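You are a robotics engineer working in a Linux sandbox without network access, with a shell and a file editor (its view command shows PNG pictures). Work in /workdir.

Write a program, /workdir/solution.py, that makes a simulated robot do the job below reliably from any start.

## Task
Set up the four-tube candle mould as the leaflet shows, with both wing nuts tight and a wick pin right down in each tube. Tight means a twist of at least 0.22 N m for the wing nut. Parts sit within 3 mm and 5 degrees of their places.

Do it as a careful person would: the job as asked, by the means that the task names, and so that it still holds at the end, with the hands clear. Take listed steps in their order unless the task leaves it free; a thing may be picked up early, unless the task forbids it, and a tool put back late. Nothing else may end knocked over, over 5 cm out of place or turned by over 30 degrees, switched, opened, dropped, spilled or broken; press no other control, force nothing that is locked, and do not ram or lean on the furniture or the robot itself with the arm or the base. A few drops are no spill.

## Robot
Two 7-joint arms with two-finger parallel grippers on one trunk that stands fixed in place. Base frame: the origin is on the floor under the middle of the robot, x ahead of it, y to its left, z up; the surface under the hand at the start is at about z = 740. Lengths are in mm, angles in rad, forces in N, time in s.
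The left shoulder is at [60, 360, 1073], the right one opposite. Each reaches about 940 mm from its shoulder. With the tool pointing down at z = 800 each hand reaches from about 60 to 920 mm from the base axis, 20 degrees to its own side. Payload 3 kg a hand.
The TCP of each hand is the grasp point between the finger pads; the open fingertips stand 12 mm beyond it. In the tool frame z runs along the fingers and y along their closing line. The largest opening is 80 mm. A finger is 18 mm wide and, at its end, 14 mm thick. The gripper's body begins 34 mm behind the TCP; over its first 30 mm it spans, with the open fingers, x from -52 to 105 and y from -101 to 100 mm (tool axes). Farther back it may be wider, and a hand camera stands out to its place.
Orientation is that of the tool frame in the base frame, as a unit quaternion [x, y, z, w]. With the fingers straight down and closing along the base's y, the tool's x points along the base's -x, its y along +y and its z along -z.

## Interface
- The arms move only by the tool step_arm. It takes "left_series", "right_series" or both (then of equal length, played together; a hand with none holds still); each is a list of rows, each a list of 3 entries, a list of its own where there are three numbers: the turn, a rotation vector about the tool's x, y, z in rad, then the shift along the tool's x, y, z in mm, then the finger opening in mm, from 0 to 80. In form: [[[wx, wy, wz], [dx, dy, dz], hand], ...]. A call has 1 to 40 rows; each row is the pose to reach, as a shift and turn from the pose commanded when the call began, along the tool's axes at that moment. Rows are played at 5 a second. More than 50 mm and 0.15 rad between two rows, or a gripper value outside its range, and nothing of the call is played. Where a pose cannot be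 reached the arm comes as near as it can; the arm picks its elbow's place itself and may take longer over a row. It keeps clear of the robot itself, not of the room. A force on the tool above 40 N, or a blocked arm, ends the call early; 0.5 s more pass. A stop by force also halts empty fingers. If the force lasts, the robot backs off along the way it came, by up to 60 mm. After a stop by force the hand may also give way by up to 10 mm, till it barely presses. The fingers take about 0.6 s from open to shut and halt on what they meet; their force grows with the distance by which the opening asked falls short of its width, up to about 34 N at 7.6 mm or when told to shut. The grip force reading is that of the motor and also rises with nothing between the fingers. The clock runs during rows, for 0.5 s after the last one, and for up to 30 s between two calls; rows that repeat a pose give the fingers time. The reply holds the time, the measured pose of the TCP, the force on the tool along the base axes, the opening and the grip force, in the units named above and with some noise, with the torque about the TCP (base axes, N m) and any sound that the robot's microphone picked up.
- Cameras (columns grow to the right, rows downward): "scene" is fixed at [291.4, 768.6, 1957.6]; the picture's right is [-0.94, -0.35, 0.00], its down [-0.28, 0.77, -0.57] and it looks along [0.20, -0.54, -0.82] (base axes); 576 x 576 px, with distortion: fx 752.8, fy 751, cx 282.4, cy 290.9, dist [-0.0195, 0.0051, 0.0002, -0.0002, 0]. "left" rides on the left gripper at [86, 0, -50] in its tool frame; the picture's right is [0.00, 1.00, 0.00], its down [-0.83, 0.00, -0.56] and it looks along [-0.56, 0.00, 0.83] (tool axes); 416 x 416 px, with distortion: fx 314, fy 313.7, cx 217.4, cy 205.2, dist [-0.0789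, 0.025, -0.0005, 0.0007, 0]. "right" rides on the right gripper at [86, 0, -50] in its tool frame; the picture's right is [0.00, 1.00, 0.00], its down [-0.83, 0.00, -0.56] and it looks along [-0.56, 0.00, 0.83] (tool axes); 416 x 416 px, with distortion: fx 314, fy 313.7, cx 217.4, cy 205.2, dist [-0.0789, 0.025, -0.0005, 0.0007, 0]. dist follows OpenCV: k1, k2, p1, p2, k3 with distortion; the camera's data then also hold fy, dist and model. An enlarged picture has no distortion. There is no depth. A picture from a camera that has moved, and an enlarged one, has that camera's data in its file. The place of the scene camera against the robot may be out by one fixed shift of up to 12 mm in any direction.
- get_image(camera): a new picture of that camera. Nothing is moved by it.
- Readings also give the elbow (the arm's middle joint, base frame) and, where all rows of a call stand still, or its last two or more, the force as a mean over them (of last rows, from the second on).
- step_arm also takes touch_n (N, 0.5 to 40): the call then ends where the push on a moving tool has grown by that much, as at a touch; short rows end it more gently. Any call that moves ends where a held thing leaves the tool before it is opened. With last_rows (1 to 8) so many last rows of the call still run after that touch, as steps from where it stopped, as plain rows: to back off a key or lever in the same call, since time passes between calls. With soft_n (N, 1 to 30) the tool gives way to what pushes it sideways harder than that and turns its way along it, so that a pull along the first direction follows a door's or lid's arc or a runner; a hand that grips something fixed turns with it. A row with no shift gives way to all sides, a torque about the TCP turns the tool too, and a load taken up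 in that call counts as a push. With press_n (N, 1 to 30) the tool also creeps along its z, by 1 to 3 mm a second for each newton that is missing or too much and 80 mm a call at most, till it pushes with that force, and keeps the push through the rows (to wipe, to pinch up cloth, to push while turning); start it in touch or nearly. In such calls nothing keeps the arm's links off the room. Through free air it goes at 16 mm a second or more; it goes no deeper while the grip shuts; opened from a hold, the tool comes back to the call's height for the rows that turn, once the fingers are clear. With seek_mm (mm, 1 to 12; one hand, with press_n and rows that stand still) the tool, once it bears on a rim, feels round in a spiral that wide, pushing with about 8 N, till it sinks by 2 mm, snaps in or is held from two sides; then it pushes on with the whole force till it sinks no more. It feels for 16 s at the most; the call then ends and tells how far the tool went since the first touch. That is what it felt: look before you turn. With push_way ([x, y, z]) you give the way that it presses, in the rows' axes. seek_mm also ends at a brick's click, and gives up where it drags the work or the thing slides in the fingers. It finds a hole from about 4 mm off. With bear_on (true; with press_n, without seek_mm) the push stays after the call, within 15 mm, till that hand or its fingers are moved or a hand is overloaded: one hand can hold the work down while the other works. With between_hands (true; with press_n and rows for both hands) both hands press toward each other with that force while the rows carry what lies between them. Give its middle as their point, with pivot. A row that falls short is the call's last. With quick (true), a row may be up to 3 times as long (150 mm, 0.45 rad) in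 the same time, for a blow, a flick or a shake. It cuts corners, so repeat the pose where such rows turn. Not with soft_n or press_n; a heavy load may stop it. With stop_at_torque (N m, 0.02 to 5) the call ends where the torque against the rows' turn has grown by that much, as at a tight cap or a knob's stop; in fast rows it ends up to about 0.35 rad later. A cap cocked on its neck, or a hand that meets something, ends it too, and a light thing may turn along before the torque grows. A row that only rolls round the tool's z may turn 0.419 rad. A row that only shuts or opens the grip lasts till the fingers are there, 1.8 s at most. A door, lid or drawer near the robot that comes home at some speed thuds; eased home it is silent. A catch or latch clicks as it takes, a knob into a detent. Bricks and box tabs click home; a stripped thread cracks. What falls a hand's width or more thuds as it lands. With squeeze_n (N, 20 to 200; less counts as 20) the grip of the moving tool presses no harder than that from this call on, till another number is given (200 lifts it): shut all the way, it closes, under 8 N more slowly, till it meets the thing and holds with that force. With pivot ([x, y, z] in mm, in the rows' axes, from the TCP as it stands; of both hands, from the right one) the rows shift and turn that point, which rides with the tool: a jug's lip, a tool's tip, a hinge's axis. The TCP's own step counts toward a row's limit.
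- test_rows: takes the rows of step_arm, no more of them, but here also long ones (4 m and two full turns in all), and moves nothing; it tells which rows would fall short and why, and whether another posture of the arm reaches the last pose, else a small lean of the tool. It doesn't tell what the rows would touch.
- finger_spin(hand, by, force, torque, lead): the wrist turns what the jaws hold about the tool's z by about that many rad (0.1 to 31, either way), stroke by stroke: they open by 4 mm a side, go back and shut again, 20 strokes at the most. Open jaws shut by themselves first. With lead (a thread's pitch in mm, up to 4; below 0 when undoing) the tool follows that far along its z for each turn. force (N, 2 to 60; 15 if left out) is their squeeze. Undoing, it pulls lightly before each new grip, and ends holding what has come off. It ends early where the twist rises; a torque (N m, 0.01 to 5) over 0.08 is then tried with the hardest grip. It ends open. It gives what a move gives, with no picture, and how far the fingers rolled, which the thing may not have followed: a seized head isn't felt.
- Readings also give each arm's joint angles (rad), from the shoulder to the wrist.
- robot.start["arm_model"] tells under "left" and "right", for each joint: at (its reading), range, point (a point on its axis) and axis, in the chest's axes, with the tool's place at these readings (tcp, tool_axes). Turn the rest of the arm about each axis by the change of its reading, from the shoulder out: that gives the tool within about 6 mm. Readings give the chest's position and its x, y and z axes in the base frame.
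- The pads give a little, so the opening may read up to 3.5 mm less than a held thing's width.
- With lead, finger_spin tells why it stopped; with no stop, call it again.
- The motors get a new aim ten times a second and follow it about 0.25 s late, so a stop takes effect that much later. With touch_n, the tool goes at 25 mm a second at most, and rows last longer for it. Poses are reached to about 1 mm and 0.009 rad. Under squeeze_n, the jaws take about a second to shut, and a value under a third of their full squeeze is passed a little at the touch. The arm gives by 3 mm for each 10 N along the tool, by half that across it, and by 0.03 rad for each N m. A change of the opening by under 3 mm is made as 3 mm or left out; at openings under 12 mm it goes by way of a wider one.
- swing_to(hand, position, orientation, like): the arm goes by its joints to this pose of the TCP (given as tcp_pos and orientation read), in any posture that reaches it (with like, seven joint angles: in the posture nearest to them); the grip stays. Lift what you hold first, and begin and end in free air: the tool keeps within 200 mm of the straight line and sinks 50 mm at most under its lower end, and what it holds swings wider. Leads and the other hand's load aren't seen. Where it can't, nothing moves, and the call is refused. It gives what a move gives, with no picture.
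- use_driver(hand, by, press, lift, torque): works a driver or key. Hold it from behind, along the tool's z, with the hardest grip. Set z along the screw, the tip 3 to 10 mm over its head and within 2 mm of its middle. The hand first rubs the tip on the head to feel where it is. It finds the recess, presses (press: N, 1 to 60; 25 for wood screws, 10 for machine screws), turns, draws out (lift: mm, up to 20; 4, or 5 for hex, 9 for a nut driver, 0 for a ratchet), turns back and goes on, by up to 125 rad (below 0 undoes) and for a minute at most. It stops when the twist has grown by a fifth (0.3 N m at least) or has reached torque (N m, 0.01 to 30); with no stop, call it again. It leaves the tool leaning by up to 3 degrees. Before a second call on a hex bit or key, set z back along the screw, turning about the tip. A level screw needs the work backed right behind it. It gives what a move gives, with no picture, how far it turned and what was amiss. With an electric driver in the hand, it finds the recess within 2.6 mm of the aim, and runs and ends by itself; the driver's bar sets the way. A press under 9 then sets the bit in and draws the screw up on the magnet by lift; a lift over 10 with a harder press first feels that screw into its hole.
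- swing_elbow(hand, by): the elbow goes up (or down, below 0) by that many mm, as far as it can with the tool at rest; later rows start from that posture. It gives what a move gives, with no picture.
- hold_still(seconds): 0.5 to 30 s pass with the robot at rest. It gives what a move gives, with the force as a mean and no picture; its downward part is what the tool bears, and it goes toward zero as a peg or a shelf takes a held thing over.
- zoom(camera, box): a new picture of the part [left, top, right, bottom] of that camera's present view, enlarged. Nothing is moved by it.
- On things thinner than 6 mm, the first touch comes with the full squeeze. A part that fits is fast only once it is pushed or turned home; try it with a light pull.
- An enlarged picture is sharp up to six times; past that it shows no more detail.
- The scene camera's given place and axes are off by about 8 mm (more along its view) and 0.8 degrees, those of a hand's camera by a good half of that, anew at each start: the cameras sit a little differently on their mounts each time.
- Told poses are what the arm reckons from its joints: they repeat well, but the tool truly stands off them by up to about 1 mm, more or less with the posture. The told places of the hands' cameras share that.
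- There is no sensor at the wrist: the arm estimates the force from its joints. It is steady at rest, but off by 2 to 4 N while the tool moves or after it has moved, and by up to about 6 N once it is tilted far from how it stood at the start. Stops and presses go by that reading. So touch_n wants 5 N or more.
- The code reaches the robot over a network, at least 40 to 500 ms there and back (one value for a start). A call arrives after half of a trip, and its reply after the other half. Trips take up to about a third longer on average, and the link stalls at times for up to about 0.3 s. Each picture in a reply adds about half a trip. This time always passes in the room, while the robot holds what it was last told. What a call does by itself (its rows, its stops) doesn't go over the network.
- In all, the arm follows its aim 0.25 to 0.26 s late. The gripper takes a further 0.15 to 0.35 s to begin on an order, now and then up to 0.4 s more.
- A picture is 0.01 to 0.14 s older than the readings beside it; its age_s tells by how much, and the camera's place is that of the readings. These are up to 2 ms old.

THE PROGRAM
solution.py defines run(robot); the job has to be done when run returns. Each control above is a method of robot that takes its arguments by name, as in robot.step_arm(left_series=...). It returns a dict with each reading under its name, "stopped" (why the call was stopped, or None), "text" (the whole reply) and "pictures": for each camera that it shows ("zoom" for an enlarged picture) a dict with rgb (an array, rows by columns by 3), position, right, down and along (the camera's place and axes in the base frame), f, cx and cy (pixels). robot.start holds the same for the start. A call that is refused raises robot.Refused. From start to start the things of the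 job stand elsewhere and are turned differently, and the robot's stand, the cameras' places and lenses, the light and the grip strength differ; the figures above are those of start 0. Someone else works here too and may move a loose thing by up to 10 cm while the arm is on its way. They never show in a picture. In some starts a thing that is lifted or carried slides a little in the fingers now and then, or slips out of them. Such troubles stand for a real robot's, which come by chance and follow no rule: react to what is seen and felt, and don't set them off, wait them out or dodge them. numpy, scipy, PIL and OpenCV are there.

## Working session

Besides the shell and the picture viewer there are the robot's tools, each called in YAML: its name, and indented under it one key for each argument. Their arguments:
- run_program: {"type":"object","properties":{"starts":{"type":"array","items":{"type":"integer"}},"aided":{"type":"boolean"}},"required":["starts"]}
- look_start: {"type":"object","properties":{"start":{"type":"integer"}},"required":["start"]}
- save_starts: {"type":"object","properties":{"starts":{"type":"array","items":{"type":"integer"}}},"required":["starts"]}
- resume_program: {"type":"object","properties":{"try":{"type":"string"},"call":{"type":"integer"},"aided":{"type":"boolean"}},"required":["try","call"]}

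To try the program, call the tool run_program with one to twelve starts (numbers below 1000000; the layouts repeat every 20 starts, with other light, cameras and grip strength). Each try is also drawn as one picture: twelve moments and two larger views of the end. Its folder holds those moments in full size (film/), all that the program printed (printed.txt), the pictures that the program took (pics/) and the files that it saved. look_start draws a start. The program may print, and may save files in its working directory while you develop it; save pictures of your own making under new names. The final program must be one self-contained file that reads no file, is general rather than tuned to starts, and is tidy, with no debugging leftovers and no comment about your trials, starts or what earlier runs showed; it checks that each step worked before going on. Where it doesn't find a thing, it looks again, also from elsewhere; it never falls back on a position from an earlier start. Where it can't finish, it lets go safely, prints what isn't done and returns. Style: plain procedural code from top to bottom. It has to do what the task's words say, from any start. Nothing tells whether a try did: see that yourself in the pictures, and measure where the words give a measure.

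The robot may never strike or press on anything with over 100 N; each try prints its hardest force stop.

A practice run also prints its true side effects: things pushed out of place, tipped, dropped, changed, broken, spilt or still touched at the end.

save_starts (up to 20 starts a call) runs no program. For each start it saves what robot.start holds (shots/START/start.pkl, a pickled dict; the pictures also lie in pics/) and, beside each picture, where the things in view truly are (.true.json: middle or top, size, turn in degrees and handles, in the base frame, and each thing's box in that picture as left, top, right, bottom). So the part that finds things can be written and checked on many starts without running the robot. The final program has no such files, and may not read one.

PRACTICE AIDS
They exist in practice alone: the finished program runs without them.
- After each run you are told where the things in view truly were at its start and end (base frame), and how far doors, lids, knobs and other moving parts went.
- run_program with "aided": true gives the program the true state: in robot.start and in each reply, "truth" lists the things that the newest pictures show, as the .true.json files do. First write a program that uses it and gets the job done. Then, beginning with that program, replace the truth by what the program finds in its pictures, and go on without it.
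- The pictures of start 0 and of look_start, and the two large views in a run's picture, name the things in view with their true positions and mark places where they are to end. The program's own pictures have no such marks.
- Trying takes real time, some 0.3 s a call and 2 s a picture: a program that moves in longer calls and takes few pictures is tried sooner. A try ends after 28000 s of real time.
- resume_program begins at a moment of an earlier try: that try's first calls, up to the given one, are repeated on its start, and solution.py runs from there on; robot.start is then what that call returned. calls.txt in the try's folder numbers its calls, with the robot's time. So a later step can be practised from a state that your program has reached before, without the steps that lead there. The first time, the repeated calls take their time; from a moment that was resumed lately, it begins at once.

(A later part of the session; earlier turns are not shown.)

```bash
cd /workdir; cat src/30_parts.py src/40_sight.py
```

```text
# ---------------------------------------------------------------- the shapes of the things

def lathe(profile, colour, x=0.0):
    """A turned piece: a polygon of (radius, height) round an upright axis. Colour None cuts it out."""
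    return {"outline": np.array(profile, float), "colour": colour, "place": pose([x, 0, 0]), "span": None}


def rod(radius, low, high, colour, x=0.0):
    return lathe([(0, low), (radius, low), (radius, high), (0, high)], colour, x)


def plate(xs, ys, span, colour, corner=0.0):
    """A level rectangle with rounded corners, between two heights."""
    outline = []
    for k, (i, j) in enumerate(((1, 1), (0, 1), (0, 0), (1, 0))):
        angles = np.radians(90 * k + np.linspace(0, 90, 4 if corner else 1))
        centre = np.array([xs[i] + corner * (1 - 2 * i), ys[j] + corner * (1 - 2 * j)])
        outline += list(centre + corner * np.c_[np.cos(angles), np.sin(angles)])
    return {"outline": np.array(outline), "colour": colour, "place": np.eye(4), "span": span}


def fin(outline, thickness, colour):
    """An upright polygon of (x, height)."""
    return {"outline": np.array(outline, float), "colour": colour, "place": pose([0, 0, 0], turn([1, 0, 0], 90)),
            "span": (-thickness / 2, thickness / 2)}


def within(outline, u, v):
    odd = np.zeros(np.shape(u), bool)
    for (u0, v0), (u1, v1) in zip(outline, np.roll(outline, -1, 0)):
        if v0 != v1:
            odd ^= ((v0 > v) != (v1 > v)) & (u < u0 + (v - v0) * (u1 - u0) / (v1 - v0))
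    return odd


def solid_at(pieces, points):
    solid = np.zeros(points.shape[:-1], bool)
    for piece in pieces:
        x, y, z = np.moveaxis(apply(np.linalg.inv(piece["place"]), points), -1, 0)
        if piece["span"] is None:
            inside = within(piece["outline"], np.hypot(x, y), z)
        else:
            inside = within(piece["outline"], x, y) & (z > piece["span"][0]) & (z < piece["span"][1])
        solid = solid | inside if piece["colour"] else solid & ~inside
    return solid


def along_outline(outline, spacing):
    """Points along a polygon, and its direction at each."""
    points, ways = [], []
    for start, end in zip(outline, np.roll(outline, -1, 0)):
        count = int(np.ceil(np.linalg.norm(end - start) / spacing))
        points += [start + (end - start) * (k + 0.5) / count for k in range(count)]
        ways += [unit(end - start)] * count
    return np.array(points), np.array(ways)


def ring(radius, height, spacing):
    count = max(int(2 * np.pi * radius / spacing), 10)
    angles = 2 * np.pi * np.arange(count) / count
    return (np.c_[radius * np.cos(angles), radius * np.sin(angles), np.full(count, height)],
            np.c_[-np.sin(angles), np.cos(angles), np.zeros(count)])


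def piece_edges(piece, spacing, eye=None):
    """Points on a piece's edges with their directions; with an eye, also on its round sides' outlines."""
    outline, place = piece["outline"], piece["place"]
    if piece["span"] is None:
        curves = [ring(radius, height, spacing) for radius, height in outline if radius > 0]
        for (radius, low), (other, high) in zip(outline, np.roll(outline, -1, 0)):
            if eye is not None and piece["colour"] and radius == other > 0 and high > low:
                gaze = eye[:2] - place[:2, 3]
                heights = np.arange(low + spacing / 2, high, spacing)
                for side in (-1, 1):
                    angle = np.radians(heading(gaze)) + side * np.arccos(min(radius / (np.hypot(*gaze) + 1e-6), 1))
                    line = heights[:, None] * UP + radius * np.array([np.cos(angle), np.sin(angle), 0])
                    curves.append((line, 0 * line + UP))
    else:
        points, ways = along_outline(outline, spacing)
        curves = [(np.c_[points, np.full(len(points), level)], np.c_[ways, np.zeros(len(ways))])
                  for level in piece["span"]]
    points, ways = (np.concatenate(column) for column in zip(*curves))
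    return apply(place, points), ways @ place[:3, :3].T


def piece_skin(piece, spacing):
    """Points spread over a piece's surface."""
    rim, _ = along_outline(piece["outline"], spacing)
    if piece["span"] is None:
        points = [ring(radius, height, spacing)[0] for radius, height in rim if radius > 0]
    else:
        low, high = piece["span"]
        grid = np.stack(np.meshgrid(*(np.arange(a + spacing / 2, b, spacing) for a, b in zip(rim.min(0), rim.max(0)))), -1)
        face = grid[within(piece["outline"], grid[..., 0], grid[..., 1])]
        points = [np.c_[face, np.full(len(face), level)] for level in (low, high)]
        points += [np.c_[rim, np.full(len(rim), level)] for level in np.linspace(low, high, int((high - low) / spacing) + 2)]
    return apply(piece["place"], np.concatenate(points))


def shape(pieces, spacing):
    """A thing's pieces, with points on its surface, the colour at each, and a box round it."""
    cuts = [dict(piece, colour="any") for piece in pieces if not piece["colour"]]
    skins = [(piece_skin(piece, 1.5 * spacing), piece["colour"]) for piece in pieces if piece["colour"]]
    skin = np.concatenate([points for points, _ in skins])
    colours = np.concatenate([[colour] * len(points) for points, colour in skins])
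    kept = ~solid_at(cuts, skin - 0.01 * UP) & ~solid_at(cuts, skin + 0.01 * UP)
    edges = np.concatenate([piece_edges(piece, 1.5)[0] for piece in pieces])
    return {"pieces": pieces, "spacing": spacing, "skin": skin[kept], "colours": colours[kept], "edges": edges,
            "box": np.array([edges.min(0), edges.max(0)])}


SLOTS = (-78.0, -26.0, 26.0, 78.0)
STUDS = (-125.0, 125.0)
WING = np.array([(7.5, 2), (16, 5), (20.6, 12.7), (20.6, 20.4), (17, 23), (12.6, 20.6), (6.5, 12)])

SHAPES = {
    "frame": shape(
        [plate((-140, 140), (-42.5, 42.5), (0, 14), "green", 7)]
        + [lathe([(0, 6), (20.5, 6), (20.5, 12), (21.9, 14), (0, 14)], None, x) for x in SLOTS]
        + [lathe([(0, 14), (7, 14), (7, 128), (4, 128), (4, 161.8), (2.9, 162.8), (0, 162.8)], "any", x) for x in STUDS],
        3.0),
    "former": shape(
        [lathe([(1.9, 0), (20, 0), (20, 18), (14.65, 18), (14.65, 27), (12.85, 30), (11.8, 30), (1.9, 18)], "red")], 1.8),
    "tube": shape([lathe([(14.95, 0), (17, 0), (17, 110), (14.95, 110)], "steel")], 2.0),
    "trough": shape(
        [plate((-138, 138), (-28, 28), (0, 9.2), "grey", 7), plate((-107, 107), (-28, 28), (9.2, 24.6), "grey"),
         plate((-104, 104), (-25, 25), (9.2, 24.6), None)]
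        + [lathe([(0, 0), (17.4, 0), (17.4, 6), (14.4, 6), (14.4, 8), (15.4, 9.2), (0, 9.2)], None, x) for x in SLOTS]
        + [lathe([(0, 0), (4.8, 0), (4.8, 8), (5.8, 9.2), (0, 9.2)], None, x) for x in STUDS], 3.0),
    "spacer": shape([lathe([(5.6, 0), (9, 0), (9, 17), (5.6, 17), (4.5, 15.9), (4.5, 1.1)], "white")], 1.2),
    "nut": shape([lathe([(4.3, 0), (8, 0), (8, 12), (4.3, 12)], "brass"),
                  fin(WING, 3.8, "brass"), fin(WING * [-1, 1], 3.8, "brass")], 1.2),
    "pin": shape([lathe([(0, 3.4), (6.5, 3.4), (6.5, 29), (5, 31.5), (0, 31.5)], "dark"), rod(1.5, -121.5, -3.5, "any"),
                  plate((-18.8, 18.8), (-2.5, 2.5), (0, 3.4), "brass"),
                  fin([(-11, -3.5), (11, -3.5), (14, 0), (-14, 0)], 5, "brass")], 1.5),
    "block": shape([plate((-112.5, 112.5), (-23, 23), (0, 44), "wood", 4)], 4.0),
    "left tray": shape([plate((-150, 150), (-125, 125), (0, 12), "teal", 19),
                        plate((-145, 145), (-120, 120), (4, 12), None, 14)], 4.0),
    "right tray": shape([plate((-160, 160), (-125, 125), (0, 12), "teal", 19),
                         plate((-155, 155), (-120, 120), (4, 12), None, 14)], 4.0),
    "leaflet": shape([dict(plate((0, 305), (-210, 210), (-1, 0), "white"), place=pose([0, 0, 4], turn([0, 1, 0], -60)))],
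                     6.0),
}


# ---------------------------------------------------------------- seeing things

# Each colour's span of log(red / green), of log(blue / green) and of log(brightness / the picture's usual one).
COLOURS = {"red": ((0.45, 9), (-0.25, 9), (-9, 9)), "green": ((-0.36, -0.03), (-0.13, 0.11), (-9, 0.4)),
           "brass": ((0.0, 0.5), (-9, -0.36), (-9, 9)), "wood": ((0.04, 0.3), (-0.42, -0.12), (0.2, 9)),
           "dark": ((-0.2, 0.14), (0.0, 0.28), (-9, 0.0)), "white": ((-0.16, 0.12), (-0.1, 0.17), (0.3, 9)),
           "grey": ((-0.17, 0.11), (-0.05, 0.22), (-0.3, 9)), "teal": ((-9, -0.38), (-0.1, 9), (-9, 9)),
           "steel": ((-0.6, 0.2), (-0.08, 0.3), (-9, 9))}


def things(*kinds):
    return [thing for thing in THINGS if thing["kind"] in kinds]


def middle_of(thing):
    return apply(thing["place"], SHAPES[thing["kind"]]["box"].mean(0))


def skin_of(thing):
    return apply(thing["place"], SHAPES[thing["kind"]]["skin"])


def carry_parts(thing):
    """The parts that sit in a thing, if it is the frame, moved along to where that is."""
    parts = [part for part in THINGS if "seat" in part and thing["kind"] == "frame"]
    for part in parts:
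        part["place"] = thing["place"] @ part["seat"]
    return parts


def unhidden(points, eye, screens):
    """Which points an eye sees past the given things."""
    steps = np.r_[0.7:30:1.0, 30:220:2.5]
    ways, seen = unit(eye - points), np.ones(len(points), bool)
    for screen in screens:
        low, high = SHAPES[screen["kind"]]["box"]
        near = np.linalg.norm(np.cross(middle_of(screen) - points, ways), axis=1) < np.linalg.norm(high - low) / 2
        samples = apply(np.linalg.inv(screen["place"]), points[near, None] + ways[near, None] * steps[:, None])
        solid = ((samples > low) & (samples < high)).all(-1)
        solid[solid] = solid_at(SHAPES[screen["kind"]]["pieces"], samples[solid])
        seen[near] &= ~solid.any(1)
    return seen


def edges_of(thing, eye):
    """Points on a thing's edges and outline as an eye would have them, and the directions there."""
    form, place = SHAPES[thing["kind"]], thing["place"]
    curves = [piece_edges(piece, form["spacing"], apply(np.linalg.inv(place), eye)) for piece in form["pieces"]]
    points, ways = (np.concatenate(column) for column in zip(*curves))
    return apply(place, points), ways @ place[:3, :3].T


def shown(view, thing, points):
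    """Which of a thing's points a view shows; a view with a focus shows only what is near that."""
    seen = in_sight(view, project(view, points))
    if "focus" in view:
        seen &= np.linalg.norm(points - view["focus"], axis=1) < view["reach"]
    screens = [thing] + [other for other in THINGS if other is not thing]
    seen[seen] = unhidden(points[seen], view["camera"][:3, 3], screens)
    return seen


def edge_map(image, blur, power):
    """Edge strength at each pixel as a vector at twice the gradient's angle; power 1 levels all strong edges."""
    smooth = cv2.GaussianBlur(image.astype(np.float32), (0, 0), blur)
    gx, gy = cv2.Scharr(smooth, cv2.CV_32F, 1, 0), cv2.Scharr(smooth, cv2.CV_32F, 0, 1)
    xx, yy, xy = (gx * gx).sum(-1), (gy * gy).sum(-1), (gx * gy).sum(-1)
    grain = 4 * np.percentile(np.append((xx + yy)[xx + yy > 0], np.float32(1)), 35)
    return np.stack([xx - yy, 2 * xy], -1) / grain / ((xx + yy) / grain + 1)[..., None] ** power


def edge_codes(ways):
    """What edge_map gives on an edge that runs along each of these flat directions."""
    x, y = np.moveaxis(unit(ways), -1, 0)
    return np.stack([y * y - x * x, -2 * x * y], -1)


def colour_map(view, colour):
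    """How surely each pixel has a colour, from 0 to 1."""
    red, green, blue = np.moveaxis(np.log(cv2.GaussianBlur(view["rgb"].astype(np.float32), (0, 0), 0.7) + 4), -1, 0)
    light = np.logaddexp(np.logaddexp(red, green), blue)
    sureness = np.ones_like(red)
    for value, (low, high), soft in zip((red - green, blue - green, light - np.median(light)), COLOURS[colour],
                                        (0.06, 0.06, 0.2)):
        sureness *= np.clip(np.minimum(value - low, high - value) / soft + 0.5, 0, 1)
    return sureness


def look_up(image, pixels):
    """An image's values at rows of pixels."""
    return cv2.remap(image, pixels.astype(np.float32), None, cv2.INTER_LINEAR)


def outline_in(view, thing):
    """The points on a thing's edges that a view shows, with their pixels and edge codes."""
    curves = [edges_of(part, view["camera"][:3, 3]) for part in [thing] + carry_parts(thing)]
    points, ways = (np.concatenate(column) for column in zip(*curves))
    seen = shown(view, thing, points)
    pixels = project(view, points[seen])
    return points[seen], pixels, edge_codes(project(view, points[seen] + 0.1 * ways[seen]) - pixels)


def nudge(step, pivot):
    """The motion by a shift in mm and a turn in degrees, both given in the frame of the pivot."""
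    return pivot @ pose(step[:3], turn(step[3:], 1.0)) @ np.linalg.inv(pivot)


def fit(thing, views, slack, pivot=None):
    """Move a thing's place a little, till its edges lie on those in the pictures.

    slack is how far it is likely to be off along and round the pivot's axes, by default level ones at its middle.
    """
    random = np.random.default_rng(0)
    pivot = pose(skin_of(thing).mean(0)) if pivot is None else pivot
    slack, start = np.array(slack, float), thing["place"]
    mean = np.zeros(6)
    for share, runs in ((1.0, 2), (0.45, 3), (0.08, 1)):
        base, terms = mean, []
        for view in views:
            points, pixels, codes = outline_in(view, thing)
            if len(points) > 8:
                slopes = np.stack([project(view, apply(nudge(0.1 * step, pivot), points)) - pixels
                                   for step in np.eye(6)]) / 0.1
                reach = share * np.sqrt(((slack[:, None, None] * slopes) ** 2).sum(0).mean())
                kept = slice(None, None, len(points) * len(views) // 1200 + 1)
                terms.append((edge_map(view["rgb"], np.clip(reach / 5, 0.9, 3.5), 0.85), pixels[kept], codes[kept],
                              slopes[:, kept]))
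        if not terms:
            return

        def merit(trials):
            total = sum(np.einsum("tpc,pc->t", look_up(edges, pixels + np.tensordot(trials - base, slopes, 1)), codes)
                        for edges, pixels, codes, slopes in terms)
            return np.log(np.maximum(total, 1e-3)) - 0.004 * ((trials / (slack + 1e-9)) ** 2).sum(1)

        ends = [base]
        for _ in range(runs):
            mean, spread = base, np.diag(share * slack)
            for _ in range(7):
                trials = mean + random.normal(size=(250, 6)) @ spread
                best = trials[np.argsort(-merit(trials))[:20]]
                spread = np.linalg.qr((best - 0.5 * best[0] - 0.5 * best.mean(0)) / np.sqrt(20), mode="r")
                mean = 0.5 * best[0] + 0.5 * best.mean(0)
            ends.append(mean)
        mean = ends[np.argmax(merit(np.array(ends)))]
        thing["place"] = nudge(mean, pivot) @ start


def support(thing, views):
    """How well the pictures bear out a thing's edges where it is thought to be, from 0 to 1."""
    values = [np.zeros(5)]
    for view in views:
        _, pixels, codes = outline_in(view, thing)
        if len(pixels):
            values.append((look_up(edge_map(view["rgb"], 0.9, 1.0), pixels[None])[0] * codes).sum(-1))
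    return np.concatenate(values).mean()


def colour_share(thing, views):
    """How much of a thing's visible surface has its colour in the pictures."""
    colours, shares = SHAPES[thing["kind"]]["colours"], []
    for colour in set(colours) - {"any"}:
        skin = skin_of(thing)[colours == colour]
        skin, values = skin[::len(skin) // 200 + 1], [np.zeros(1)]
        for view in views:
            pixels = project(view, skin[shown(view, thing, skin)])
            if len(pixels):
                values.append(look_up(colour_map(view, colour), pixels[None])[0])
        shares.append(np.concatenate(values).mean())
    return np.mean(shares)
```

```bash
cd /workdir; cat src/50_plan.py src/60_look.py
```

```text
# ---------------------------------------------------------------- keeping clear

CORNER, CELL, CELLS = np.array([0.0, -900.0]), 2.0, (650, 900)
# Sideways and upward gaps to look for, and what it costs to do without each.
GAPS = ((4.0, 1.0, np.inf), (6.0, 1.5, 2.5), (8.5, 2.0, 1.2), (12.0, 3.0, 0.6))
ASIDE = np.array([650.0, 0.0, 1000.0])
RUN_IN = 90.0
PARK = {"left": pose([330, 600, 1100], tool_down(30)), "right": pose([330, -380, 1120], tool_down(-10))}


def box_skin(low, high, spacing):
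    grid = np.stack(np.meshgrid(*(np.linspace(a, b, int((b - a) / spacing) + 2) for a, b in zip(low, high))), -1)
    grid = grid.reshape(-1, 3)
    return grid[(np.isclose(grid, low) | np.isclose(grid, high)).any(1)]


def hand_skin(opening):
    """Points on the hand and on the arm's last link, in the tool frame, the fingertips first."""
    if opening not in HAND_SKINS:
        skins = [box_skin(low, high, 3.5 if k < 4 else 6.0) for k, (low, high) in enumerate(hand_boxes(opening))]
        skins += [box_skin((-32, -92, -158), (32, 92, -102), 8.0)]
        skins += [ring(46 if z > -160 else 58, z, 6.0)[0] for z in range(-102, -300, -7)]
        HAND_SKINS[opening] = np.concatenate(skins)
    return HAND_SKINS[opening]


def arm_skin(hand, angles):
    """Points round the wrist and the forearm."""
    _, axes, joints = forward(hand, angles)
    ball = unit(box_skin((-1, -1, -1), (1, 1, 1), 0.3))
    middles = [(joints[5] + side * axes[5], 70) for side in (-45, 0, 45)]
    middles += [(joints[5] + share * (joints[3] - joints[5]), 110) for share in (0.25, 0.5, 0.75, 1.0)]
    return np.concatenate([middle + radius * ball for middle, radius in middles])


def cells_of(points):
    index = np.rint((points[:, :2] - CORNER) / CELL).astype(int)
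    return tuple(np.clip(index, 0, np.array(CELLS) - 1).T)


def relief(points, sideways, upward):
    """The heights under which nothing may come that is to keep these gaps to the points."""
    heights = np.zeros(CELLS, np.float32)
    np.maximum.at(heights, cells_of(points), points[:, 2] + upward)
    span = np.arange(-int(sideways / CELL), int(sideways / CELL) + 1) * CELL
    return cv2.dilate(heights, (np.hypot(span, span[:, None]) <= sideways + 0.4).astype(np.uint8))


def clear_of(heights, points):
    return (points[:, 2] > heights[cells_of(points)]).all()


def clutter(*spared):
    """Points on all things but the spared ones."""
    return np.concatenate([apply(thing["place"], SHAPES[thing["kind"]][part]) for part in ("skin", "edges")
                           for thing in THINGS if not any(thing is each for each in spared)])


def surroundings(*spared):
    points = clutter(*spared)
    return {"points": points[points[:, 2] > TRAY + 1],
            "reliefs": [relief(points, sideways, upward) for sideways, upward, _ in GAPS]}


def in_room(points):
    """Whether points stay off the side wall, the back wall and the shelf over the table's back."""
    x, y, z = points.T
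    side = min([-530] + [tray["place"][1, 3] - 255 for tray in things("right tray")])
    return (y > side).all() and (x < 1000).all() and not ((x > 680) & (z > 1400)).any()


def floor_at(point):
    for tray in things("left tray", "right tray"):
        if (np.abs(apply(np.linalg.inv(tray["place"]), point)[:2]) < SHAPES[tray["kind"]]["box"][1, :2]).all():
            return TRAY
    return TABLE


def lean_of(tool):
    return np.degrees(np.arccos(np.clip(-tool[2, 2], -1, 1)))


def gap_cost(tool, slanted, opening, around):
    """What it costs that the hand passes close to things, coming from straight above or along its fingers."""
    if slanted:
        if (opening, "reliefs") not in HAND_SKINS:
            HAND_SKINS[opening, "reliefs"] = [relief(hand_skin(opening) + ASIDE, *gaps[:2]) for gaps in GAPS]
        reliefs, points = HAND_SKINS[opening, "reliefs"], apply(np.linalg.inv(tool), around["points"]) + ASIDE
    else:
        reliefs, points = around["reliefs"], apply(tool, hand_skin(opening))
    cells = cells_of(points)
    return sum(price for heights, (_, _, price) in zip(reliefs, GAPS) if (points[:, 2] <= heights[cells]).any())


def way_out(tool, slanted):
    return -tool[:3, 2] if slanted else UP


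def pose_cost(hand, tool, slanted, opening, around, bound):
    """How awkward it is to come to a tool pose; infinite if that cannot be, or costs over the bound."""
    cost = lean_of(tool) / 20 + 8 * abs(tool[2, 1]) + slanted
    if cost >= bound:
        return np.inf
    points = apply(tool, hand_skin(opening))
    floor = np.where(hand_skin(opening)[:, 2] > -9, floor_at(tool[:3, 3]) + 0.8, TRAY + 3)
    if (points[:, 2] < floor).any() or not in_room(points):
        return np.inf
    cost += gap_cost(tool, slanted, opening, around)
    angles = posture(hand, tool) if cost < bound else None
    if angles is None or posture(hand, shifted(tool, RUN_IN * way_out(tool, slanted)), angles) is None:
        return np.inf
    arm = arm_skin(hand, angles)
    if not (clear_of(around["reliefs"][-1], arm) and in_room(arm) and arm[:, 2].min() > TRAY + 25):
        return np.inf
    limits = np.array(WORLD["arm_model"][hand]["range"])
    spare = np.minimum(angles - limits[:, 0], limits[:, 1] - angles)
    swing = abs(angles[2] * np.sin(angles[1]))
    return cost + 2 * np.maximum(0.4 - spare, 0).sum() + 0.15 * abs(angles[6]) + 2 * max(1.1 - angles[3], 0) + 3 * swing


def way_is_free(hand, poses, heights, skin):
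    """Whether the arm can follow tool poses with itself and the given points in the tool frame above a relief."""
    angles = ARM[hand]["angles"]
    for tool in poses:
        points = apply(tool, skin)
        if not (clear_of(heights, points) and in_room(points) and points[:, 2].min() > TRAY + 12):
            return False
    for tool in poses[::2] + poses[-1:]:
        angles = posture(hand, tool, angles)
        if angles is None or not (clear_of(heights, arm_skin(hand, angles)) and in_room(arm_skin(hand, angles))):
            return False
    return True


def route(hand, target):
    """Tool poses by which to go up, across as low as is safe, and down to a pose; None if there is no way."""
    start, held = ARM[hand]["pose"], ARM[hand]["held"]
    skin = np.concatenate([hand_skin(60)] + ([apply(np.linalg.inv(start), skin_of(held))] if held else []))
    points = np.concatenate([clutter(held), apply(ARM[OTHER[hand]]["pose"], hand_skin(80))])
    for gap in (18, 10):
        heights = relief(points, gap, gap)
        for detour in (False, True):
            for level in np.arange(max(start[2, 3], target[2, 3]), 1200, 20):
                corners = [shifted(tool, (level - tool[2, 3]) * UP) for tool in (start, target)]
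                if detour:
                    middle = path(hand, *corners, count=2)[0]
                    middle[:2, 3] = 470, 0.5 * middle[1, 3] + 100 * SIDE[hand]
                    corners.insert(1, middle)
                poses = corners[:1] + [tool for pair in zip(corners, corners[1:]) for tool in path(hand, *pair, 14)]
                if way_is_free(hand, poses, heights, skin):
                    return corners + [target]
    return None


def go(robot, hand, *targets, stride=30.0):
    """Go through tool poses in free air, and make sure of getting there."""
    stopped = move(robot, hand, *targets, stride=stride, rest=2)
    if stopped or miss(hand, targets[-1])[0] > 6 or miss(hand, targets[-1])[1] > 3:
        raise Trouble("the %s hand did not get through (%s)" % (hand, stopped or "out of reach"))


def travel(robot, hand, target, opening=None):
    """Take a hand to a pose over all that stands in between, setting its fingers on the way."""
    corners = route(hand, target)
    if corners is None:
        raise Trouble("no free way for the %s hand" % hand)
    if opening is not None and opening != ARM[hand]["grip"]:
        go(robot, hand, corners.pop(0))
        ARM[hand]["grip"] = opening
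    go(robot, hand, *corners)


def park(robot, hand):
    if miss(hand, PARK[hand])[0] > 20:
        travel(robot, hand, PARK[hand])


# ---------------------------------------------------------------- choosing grips

# For each part: its width between the fingers, the height of the point to hold it by, the tool's yaw against it,
# and how far the tool may stay beside and behind that point.
HOLDS = {"former": (40.0, 14, 90, (0,), (6.5, 8.5)),
         "tube": (34.0, 98, 90, (0,), (0.0, 5.0)),
         "trough": (56.0, 14, 0, (0, -15, 15, -30, 30), (0.0, 4.0)),
         "spacer": (18.0, 10, 90, (0, -3, 3), (4.0, 6.5)),
         "nut": (41.2, 16, 90, (0, -3.5, 3.5), (1.0, 5.0, 7.5)),
         "pin": (13.0, 23, 90, (0, -3.5, 3.5), (6.0, 8.0))}
TURNED = ("former", "tube", "spacer")
PITCHES = (0, 6, -6, 12, -12, 21, -21, 32)
PITCHES_LYING = (-45, -48, -52, -58, -66, -76, -90, 66, 69, 73, 80, 90, 100)


def upright(thing):
    return thing["place"][2, 2] > 0.95


def grips(thing):
    """The ways to hold a thing as it now rests: a small cost, the tool's pose, and the width between the pads."""
    kind, place = thing["kind"], thing["place"]
    width, height, yaw, asides, gaps = HOLDS[kind]
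    centres, pitches, spin = [], PITCHES, 0.0
    if place[2, 2] < -0.7:
        pitches = [180 + pitch for pitch in PITCHES]
    elif not upright(thing):
        pitches, spin = PITCHES_LYING, np.degrees(np.arctan(-place[2, 0] / (place[2, 1] + 1e-9)))
    if kind == "nut" and not upright(thing):
        centres += [(1.0, pose([0, 0, 7.75], turn([1, 0, 0], tip) @ tool_down(flip)), 15.5)
                    for tip in (90, -90) for flip in (0, 180)]
    if kind != "nut" or abs(spin) < 7:
        step = 15 if kind in TURNED and not spin else 180
        centres += [(0.0, pose([0, 0, height], tool_down(yaw + spin + angle, pitch)), width)
                    for pitch in pitches for angle in range(0, 360, step)]
    return [(cost + 0.4 * (bool(aside) + k), place @ centre @ pose([aside, 0, -gap]), width)
            for cost, centre, width in centres for aside in asides for k, gap in enumerate(gaps)]


def spun(place, step):
    return [place @ pose([0, 0, 0], rot_z(angle)) for angle in range(0, 360, step)]


def choose(thing, goals, bound=25.0):
    """The hand, the grip and the goal, of a list of (cost, place), with which a thing is best moved; None if none do."""
    around, best, placings = surroundings(thing), None, {}
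    slants = (False,) if thing["kind"] == "pin" and upright(thing) else (False, True)
    for hand in sorted(HANDS, key=lambda hand: -SIDE[hand] * thing["place"][1, 3]):
        crossing = max(-SIDE[hand] * thing["place"][1, 3], 0) / 40
        for extra, tool, width in grips(thing):
            hold = np.linalg.inv(tool) @ thing["place"]
            for tight, slanted in [(tight, slanted) for slanted in slants for tight in (0, 1)]:
                opening, cost = int(width) + 14 - 6 * tight, crossing + extra + tight
                cost += pose_cost(hand, tool, slanted, opening, around, bound - cost)
                for price, goal in goals if cost < bound else ():
                    end = goal @ np.linalg.inv(hold)
                    key = hand, width, np.round(end, 2).tobytes()
                    if key not in placings:
                        placings[key] = price + pose_cost(hand, end, False, int(width) + 8, around, bound - price)
                    if cost + placings[key] < bound:
                        bound = cost + placings[key]
                        best = {"cost": bound, "thing": thing, "hand": hand, "tool": tool, "width": width,
                                "opening": opening, "slanted": slanted, "goal": goal}
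    return best


def free_spots(thing):
    """The three points on the table or in a tray with most room round them."""
    heights = relief(clutter(thing), 0, 0)
    table = np.zeros(CELLS, np.uint8)
    feet = np.concatenate([skin_of(each) for each in things("left tray", "right tray", "frame", "leaflet")])
    cv2.fillConvexPoly(table, cv2.convexHull(np.array(cells_of(feet[feet[:, 2] < TABLE + 20]))[::-1].T.copy()), 1)
    near, tall = (CELL * cv2.distanceTransform(free.astype(np.uint8), cv2.DIST_L2, 5)
                  for free in ((heights < TRAY + 2) & (table > 0), heights < TABLE + 55))
    points = CORNER + CELL * np.stack(np.indices(CELLS), -1)
    room = near - np.abs(SHAPES[thing["kind"]]["box"][:, :2]).max()
    worth = np.minimum(room, 30) + 0.3 * np.minimum(tall, 130) - np.linalg.norm(points - thing["place"][:2, 3], axis=-1) / 15
    worth[room < 10], spots = -np.inf, []
    while len(spots) < 3 and np.isfinite(worth.max()):
        spot = points[np.unravel_index(worth.argmax(), CELLS)]
        worth[np.linalg.norm(points - spot, axis=-1) < 70] = -np.inf
        spots.append(np.r_[spot, floor_at(np.r_[spot, TABLE])])
    return spots


def resting_goals(thing):
    """Places at which to put a part down, with their costs: upright, nearly so, or lying."""
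    kind, goals = thing["kind"], []
    tips = [(0.0, 0)]
    if not upright(thing):
        tips += [(tip / 5, side * tip) for tip in (10, 18, 24, 29) for side in (1, -1) if kind != "tube"]
        tips += [(9.0, 90), (9.0, -90)] + [(12.0, tip) for tip in (110, -110) if kind == "former"]
    for rank, spot in enumerate(free_spots(thing)):
        for cost, tip in tips:
            for yaw in range(0, 360, 30):
                rotation = rot_z(yaw) @ turn([1, 0, 0], tip)
                if upright(thing) and kind in TURNED:
                    rotation = rotation @ rot_z(heading(thing["place"][:3, 0]))
                points = SHAPES[kind]["edges"] @ rotation.T
                goals.append((cost + 0.3 * rank, pose(spot - [*points.mean(0)[:2], points[:, 2].min()], rotation)))
    return goals


# ---------------------------------------------------------------- looking round

MIDDLES = {"left": (520, 340), "right": (520, -280)}
# What there is to find, how many, and on which hand's side it is sought first.
STOCK = {"leaflet": (1, None), "frame": (1, None), "left tray": (1, "left"), "right tray": (1, "right"),
         "tube": (4, "left"), "former": (4, "left"), "block": (1, "right"), "trough": (1, "right"),
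         "pin": (4, "right"), "spacer": (2, "right"), "nut": (2, "right")}


def lacking(kind):
    return STOCK[kind][0] - len(things(kind))


def forget(thing):
    THINGS[:] = [other for other in THINGS if other is not thing]


def survey(robot):
    """Picture the table from several sides, learn how the cameras sit, and find the things."""
    views = {hand: [] for hand in HANDS}
    for x, distance, yaw, pitch in ((520, 430, 0, 32), (720, 480, 0, 5), (520, 430, -90, 20), (540, 430, -170, 25),
                                    (520, 430, 60, 15)):
        paths = {hand: path(hand, ARM[hand]["pose"], aim([x, MIDDLES[hand][1], TRAY], distance, yaw * SIDE[hand], pitch))
                 for hand in HANDS}
        stopped = play(robot, {hand: poses + poses[-1:] * 2 for hand, poses in paths.items()})
        if stopped:
            raise Trouble("the hands were stopped while looking round (%s)" % stopped)
        for hand in HANDS:
            views[hand].append(picture(robot, hand))
    for hand in HANDS:
        go(robot, hand, aim([560, 40, TRAY], 470, -20 * SIDE[hand], 15))
        views[hand].append(picture(robot, hand))
        go(robot, hand, PARK[hand])
        ARM[hand]["mount"] = calibrate(views[hand], MIDDLES[hand])
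        views[hand] = [mounted(view, ARM[hand]["mount"]) for view in views[hand]]
    between = [views[hand][k] for hand in HANDS for k in (1, -1)]
    search(table_map(between, (760, 0), (150, 330)), "leaflet", 1)
    charts = {None: table_map(between, (560, 30), (200, 260)), "left": table_map(views["left"], (560, 330), (300, 240)),
              "right": table_map(views["right"], (600, -290), (340, 260))}
    for kind, (_, side) in STOCK.items():
        if lacking(kind):
            search(charts[side], kind, lacking(kind))


def views_of(robot, point):
    """Pictures of a part of the table from up to four sides, by the nearer hand."""
    hand, views = "left" if point[1] > 0 else "right", []
    park(robot, OTHER[hand])
    for yaw, pitch in ((0, 28), (-60, 15), (-130, 24), (55, 15), (-20, 0), (20, 10), (-90, 30)):
        target = aim([point[0], point[1], TRAY], 420, yaw * SIDE[hand], pitch)
        if len(views) < 4 and route(hand, target):
            travel(robot, hand, target, None if ARM[hand]["held"] else 80)
            views.append(picture(robot, hand))
    return views


def find_missing(robot, near):
    """Look for the things that are not known, first round a point, then further and further from it."""
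    spots = [np.array([x, y]) for x in (450, 700) for y in (-330, -90, 150, 390)]
    for spot in [near[:2]] + sorted(spots, key=lambda spot: np.linalg.norm(spot - near[:2])):
        if any(lacking(kind) for kind in STOCK):
            chart = table_map(views_of(robot, spot), spot, (230, 230))
            for kind in STOCK:
                if lacking(kind) and chart["views"]:
                    search(chart, kind, lacking(kind))


def find_frame(robot):
    """Find the frame anew after it has been moved."""
    old = things("frame")[0]
    forget(old)
    find_missing(robot, old["place"][:3, 3])
    if lacking("frame"):
        THINGS.append(old)
    frame = things("frame")[0]
    if frame["place"][:3, 0] @ old["place"][:3, 0] < 0:
        frame["place"] = frame["place"] @ pose([0, 0, 0], rot_z(180))
    carry_parts(frame)
```

```bash
cd /workdir; cat src/70_handle.py src/80_steps.py; cat dev/dbg.py dev/r1.py
```

```text
# ---------------------------------------------------------------- taking and putting

# For each part: the height of its seat in the frame, how far above that it enters, and round which height and how
# widely the mould's edges are looked at to aim it.
SEATS = {"former": (6.0, 8.0, 14, 48), "tube": (24.0, 12.0, 28, 32), "trough": (128.0, 35.0, 134, 170),
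         "spacer": (137.2, 25.6, 156, 14), "nut": (154.2, 8.6, 158, 14), "pin": (137.2, 122.0, 137, 40)}


def fingers(robot, hand, opening):
    ARM[hand]["grip"] = opening
    play(robot, {hand: [ARM[hand]["pose"]]})


def creep(robot, hand, *targets, stride=2.0, touch=7.0):
    """Go on slowly, and tell whether something was touched."""
    stopped = move(robot, hand, *targets, stride=stride, touch_n=touch)
    if stopped and ARM[hand]["held"] and ARM[hand]["opening"] < ARM[hand]["width"] - 6:
        raise Trouble("the %s slipped out of the fingers" % ARM[hand]["held"]["kind"])
    return bool(stopped)


def rise_over(thing, tool, way):
    """How far the tool has to draw back for its fingertips to be level with a thing's top."""
    return (skin_of(thing)[:, 2].max() - apply(tool, [[-9, 0, 12], [9, 0, 12]])[:, 2].min()) / way[2]


def take(robot, plan):
    """Come over a thing, see exactly where it is, grip it and lift it."""
    hand, thing, kind = plan["hand"], plan["thing"], plan["thing"]["kind"]
    target = plan["start"] @ plan["grip"]
    way = way_out(target, plan["slanted"])
    rise = rise_over(thing, target, way)
    back = max(RUN_IN * plan["slanted"], rise + 20)
    park(robot, OTHER[hand])
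    travel(robot, hand, shifted(target, back * way), plan["opening"])
    if plan["slanted"]:
        go(robot, hand, shifted(target, (rise + 20) * way), stride=15.0)
    thing["place"] = plan["start"]
    views = [close_up(robot, hand, skin_of(thing))]
    fit(thing, views, np.array(thing["slack"]) * [1, 1, 0.5, 1, 1, 1])
    if support(thing, views) < 0.5:
        go(robot, hand, shifted(target, back * way), stride=15.0)
        forget(thing)
        raise Trouble("the %s is no longer where it was seen" % kind)
    target = thing["place"] @ plan["grip"]
    creep(robot, hand, shifted(target, (rise + 4) * way), target, stride=4.0, touch=8.0)
    if miss(hand, target)[0] < 3:
        fingers(robot, hand, 0)
    if not -4.5 < ARM[hand]["opening"] - plan["width"] < 2.5:
        fingers(robot, hand, plan["opening"])
        go(robot, hand, shifted(ARM[hand]["pose"], back * way), stride=15.0)
        forget(thing)
        raise Trouble("the fingers did not get hold of the %s" % kind)
    thing.pop("seat", None)
    ARM[hand].update(held=thing, hold=np.linalg.inv(plan["grip"]), width=ARM[hand]["opening"])
    lift = 70 if kind == "pin" and upright(thing) else back - 15
    go(robot, hand, shifted(target, 4 * UP), shifted(target, 4 * UP + lift * way), stride=10.0)


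def sight_held(hand, view):
    """Correct where the held thing sits in the fingers, where it may have slid or swung."""
    thing, tool = ARM[hand]["held"], ARM[hand]["pose"]
    for slack in ((1.5, 0.4, 1.5, 0.7, 2.5, 0), (5, 0.4, 6, 1, 10, 0)):
        thing["place"] = tool @ ARM[hand]["hold"]
        fit(thing, [view], slack, tool)
        if support(thing, [view]) > 0.55:
            ARM[hand]["hold"] = np.linalg.inv(tool) @ thing["place"]
            return
    raise Trouble("the %s does not sit in the fingers as it should" % thing["kind"])


def sight_mould(view, focus, reach):
    """Correct the mould's place by its edges round a point, and tell whether they are there."""
    frame, views = things("frame")[0], [dict(view, focus=focus, reach=reach)]
    before = frame["place"]
    fit(frame, views, (1.5, 1.5, 0.6, 0, 0, 0.5 if reach > 100 else 0.1), pose(focus))
    there = support(frame, views) > 0.4
    frame["place"] = frame["place"] if there else before
    carry_parts(frame)
    return there


def aligned(hand, seat, height):
    """The tool pose that brings the held thing so high over a seat in the frame."""
    return shifted(things("frame")[0]["place"] @ seat @ np.linalg.inv(ARM[hand]["hold"]), height * UP)


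def height_over(thing, seat):
    return thing["place"][2, 3] - (things("frame")[0]["place"] @ seat)[2, 3]


def line_up(robot, hand, seat):
    """Bring the held part just over the height at which it enters its seat, by looking at both."""
    part = ARM[hand]["held"]
    _, entry, mouth, reach = SEATS[part["kind"]]
    beside = pose([0, 50 * (part["kind"] == "trough"), 0])
    travel(robot, hand, aligned(hand, seat @ beside, entry + 32))
    for first in (True, False):
        focus = apply(things("frame")[0]["place"], [seat[0, 3], 0, mouth])
        view = close_up(robot, hand, np.concatenate([skin_of(part), focus + ring(min(reach, 80), 0, 5)[0]]))
        sight_held(hand, view)
        if (first or part["kind"] != "trough") and not sight_mould(view, focus, reach):
            find_frame(robot)
            raise Trouble("the mould was not where it had been seen")
        if first:
            go(robot, hand, aligned(hand, seat, entry + 16), aligned(hand, seat, entry + 8), stride=10.0)


def let_go(robot, hand):
    """Open the fingers and draw them up from the thing."""
    thing = ARM[hand]["held"]
    ARM[hand]["held"] = None
    fingers(robot, hand, int(ARM[hand]["width"]) + 10)
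    go(robot, hand, shifted(ARM[hand]["pose"], (rise_over(thing, ARM[hand]["pose"], UP) + 25) * UP), stride=10.0)


def sits_right(robot, hand, thing, seat):
    """Whether a picture shows a part in its seat; if so it counts as a part of the mould from now on."""
    views, frame = [close_up(robot, hand, skin_of(thing))], things("frame")[0]
    fit(thing, views, (1.5, 1.5, 2, 3, 3, 0 if thing["kind"] in TURNED else 3))
    error = np.linalg.inv(frame["place"] @ seat) @ thing["place"]
    if support(thing, views) > 0.5 and np.linalg.norm(error[:3, 3]) < 2.8 and error[2, 2] > np.cos(np.radians(4)):
        thing["seat"] = seat
        carry_parts(frame)
    return "seat" in thing


# ---------------------------------------------------------------- the steps of the leaflet

PITCHES = (0, 6, -6, 12, -12, 21, -21, 32)


def seat_of(kind, x):
    return pose([x, 0, SEATS[kind][0]], rot_z(90 if kind == "pin" else 0))


def fetch(robot, kind, x):
    """Take up the loose part that is easiest to bring to a seat; return the hand, the part and its seat."""
    frame = things("frame")[0]
    goals = [(0.0, place) for place in spins("tube" if kind == "nut" else kind, frame["place"] @ seat_of(kind, x))]
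    plan = None
    for thing in things(kind):
        if "seat" not in thing and upright(thing):
            plan = choose(thing, goals, grips(kind, PITCHES), plan["cost"] if plan else 25.0) or plan
    if plan is None:
        raise Trouble("no %s can be brought to its seat" % kind)
    take(robot, plan)
    return plan["hand"], plan["thing"], np.linalg.inv(frame["place"]) @ plan["goal"]


def fit_part(robot, kind, x):
    """Put one loose part of a kind in its seat."""
    hand, part, seat = fetch(robot, kind, x)
    line_up(robot, hand, seat)
    creep(robot, hand, aligned(hand, seat, SEATS[kind][1] + 3), aligned(hand, seat, -5))
    print(kind, "height %.1f" % height_over(part, seat), ARM[hand]["force"])
    let_go(robot, hand)
    if not sits_right(robot, hand, part, seat):
        raise Trouble("the %s does not sit right" % kind)

# ======== development only
import pickle, glob, os, time as _time, traceback
np.set_printoptions(precision=2, suppress=True, linewidth=200)
LOG = open('log.txt', 'w'); DBG = {'n': 0, 'time': 0, 'quiet': False, 'pic': 0, 'views': []}
def log(*a):
    print('[%d %.0f]' % (DBG['n'], DBG['time']), *a, file=LOG, flush=True)
_print = print
def print(*a, **k):
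    _print(*a, **k)
    if 'file' not in k: log('PRINT', *a)
class Spy:
    def __init__(s, robot): s.r = robot; s.start = robot.start; s.Refused = robot.Refused
    def __getattr__(s, name):
        def call(**k):
            r = getattr(s.r, name)(**k); DBG['n'] += 1; DBG['time'] = r.get('time', DBG['time']); DBG['last'] = r
            opts = {a: b for a, b in k.items() if not a.endswith('_series')}
            if name not in ('get_image', 'zoom') and (r.get('stopped') or opts or 'sound' in r['text'] or 'heard' in r['text']):
                h = k.get('hand') or ('left' if 'left_series' in k else 'right')
                extra = [l for l in r['text'].split('\n') if not l.startswith(('left_', 'right_', 'time', 'chest', 'left joints', 'right joints'))]
                log(name, h[0], opts, 'pos', np.array(r.get(h + '_tcp_pos')), 'F', np.array(r.get(h + '_wrist_force')), 'M', np.array(r.get(h + '_moment')), 'open', r.get(h + '_opening'), '|', ' '.join(extra)[:300])
            return r
        return call
_fit = fit
def fit(thing, views, slack, pivot=None):
    before = thing['place']; _fit(thing, views, slack, pivot)
    if DBG['quiet']: return
    P = pose(skin_of(thing).mean(0)) if pivot is None else pivot
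    d = np.linalg.inv(P) @ thing['place'] @ np.linalg.inv(before) @ P
    v = views[-1]; im = cv2.resize(v['rgb'], None, fx=1.5, fy=1.5, interpolation=cv2.INTER_CUBIC)
    for p in np.rint((outline_in(v, thing)[1] + .5) * 1.5 - .5).astype(int): im[max(p[1], 0):p[1] + 1, max(p[0], 0):p[0] + 1] = (255, 255, 0)
    DBG['pic'] += 1; os.makedirs('fits', exist_ok=True); cv2.imwrite('fits/%03d.jpg' % DBG['pic'], im[..., ::-1])
    pickle.dump(dict(views=views, thing=[k for k, t in enumerate(THINGS) if t is thing], THINGS=THINGS, before=before, slack=slack, pivot=pivot, me=thing), open('fits/%03d.pkl' % DBG['pic'], 'wb'))
    log('  fit#%d' % DBG['pic'], thing['kind'], 'held' if any(ARM[h]['held'] is thing for h in HANDS) else '', d[:3, 3], np.degrees(Rotation.from_matrix(d[:3, :3]).as_rotvec()), 'sup %.2f' % support(thing, views), 'at', thing['place'][:3, 3])
_search = search
def search(chart, kind, count):
    DBG['quiet'] = True; r = _search(chart, kind, count); DBG['quiet'] = False
    log('search', kind, count, [(np.round(middle_of(t)).astype(int).tolist(), int(np.degrees(np.arccos(np.clip(t['place'][2, 2], -1, 1))))) for t in r]); return r
_take = take
def take(robot, plan):
    T = plan['start'] @ plan['grip']
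    log('TAKE', plan['thing']['kind'], plan['hand'], 'cost %.1f lean %.0f yaw %.0f' % (plan['cost'], lean_of(T), tool_yaw(plan['hand'], T)), 'slanted' * plan['slanted'], 'open', plan['opening'], T[:3, 3])
    _take(robot, plan); log('  width', ARM[plan['hand']]['opening'])
def checkpoint(tag):
    pickle.dump(dict(ARM=ARM, WORLD=WORLD, THINGS=THINGS, time=DBG['time'], n=DBG['n'], tag=tag), open('state_%04d.pkl' % DBG['n'], 'wb')); log('CHECKPOINT', tag)
def restore(robot):
    if robot.start.get('time', 0) < 0.5: return False
    for f in sorted(glob.glob('/workdir/runs/*/state_*.pkl'), reverse=True):
        S = pickle.load(open(f, 'rb'))
        if abs(S['time'] - robot.start['time']) < 0.3 and all(np.linalg.norm(S['ARM'][h]['pose'][:3, 3] - robot.start[h + '_tcp_pos']) < 1 for h in HANDS):
            ARM.update(S['ARM']); WORLD.update(S['WORLD']); THINGS[:] = S['THINGS']; DBG.update(n=S['n'], time=S['time']); note(robot.start); log('RESTORED', f); return True
    raise RuntimeError('no state for time %s' % robot.start['time'])
def run(robot):
    robot = Spy(robot)
    if not restore(robot):
        wake(robot); survey(robot)
    steps = [('former', x) for x in (-78, 78, -26, 26)] + [('tube', x) for x in (-78, 78, -26, 26)] + [('trough', 0), ('spacer', -125), ('spacer', 125)]
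    for kind, x in steps:
        if any('seat' in t and abs(t['seat'][0, 3] - x) < 5 for t in things(kind)): continue
        checkpoint('%s %d' % (kind, x))
        for attempt in range(2):
            try: fit_part(robot, kind, x); break
            except Trouble as e:
                print('TROUBLE', e)
                if 'no longer' not in str(e): return
                find_missing(robot, ARM['left' if kind in ('former','tube') else 'right']['pose'][:3, 3])
    checkpoint('end')
```

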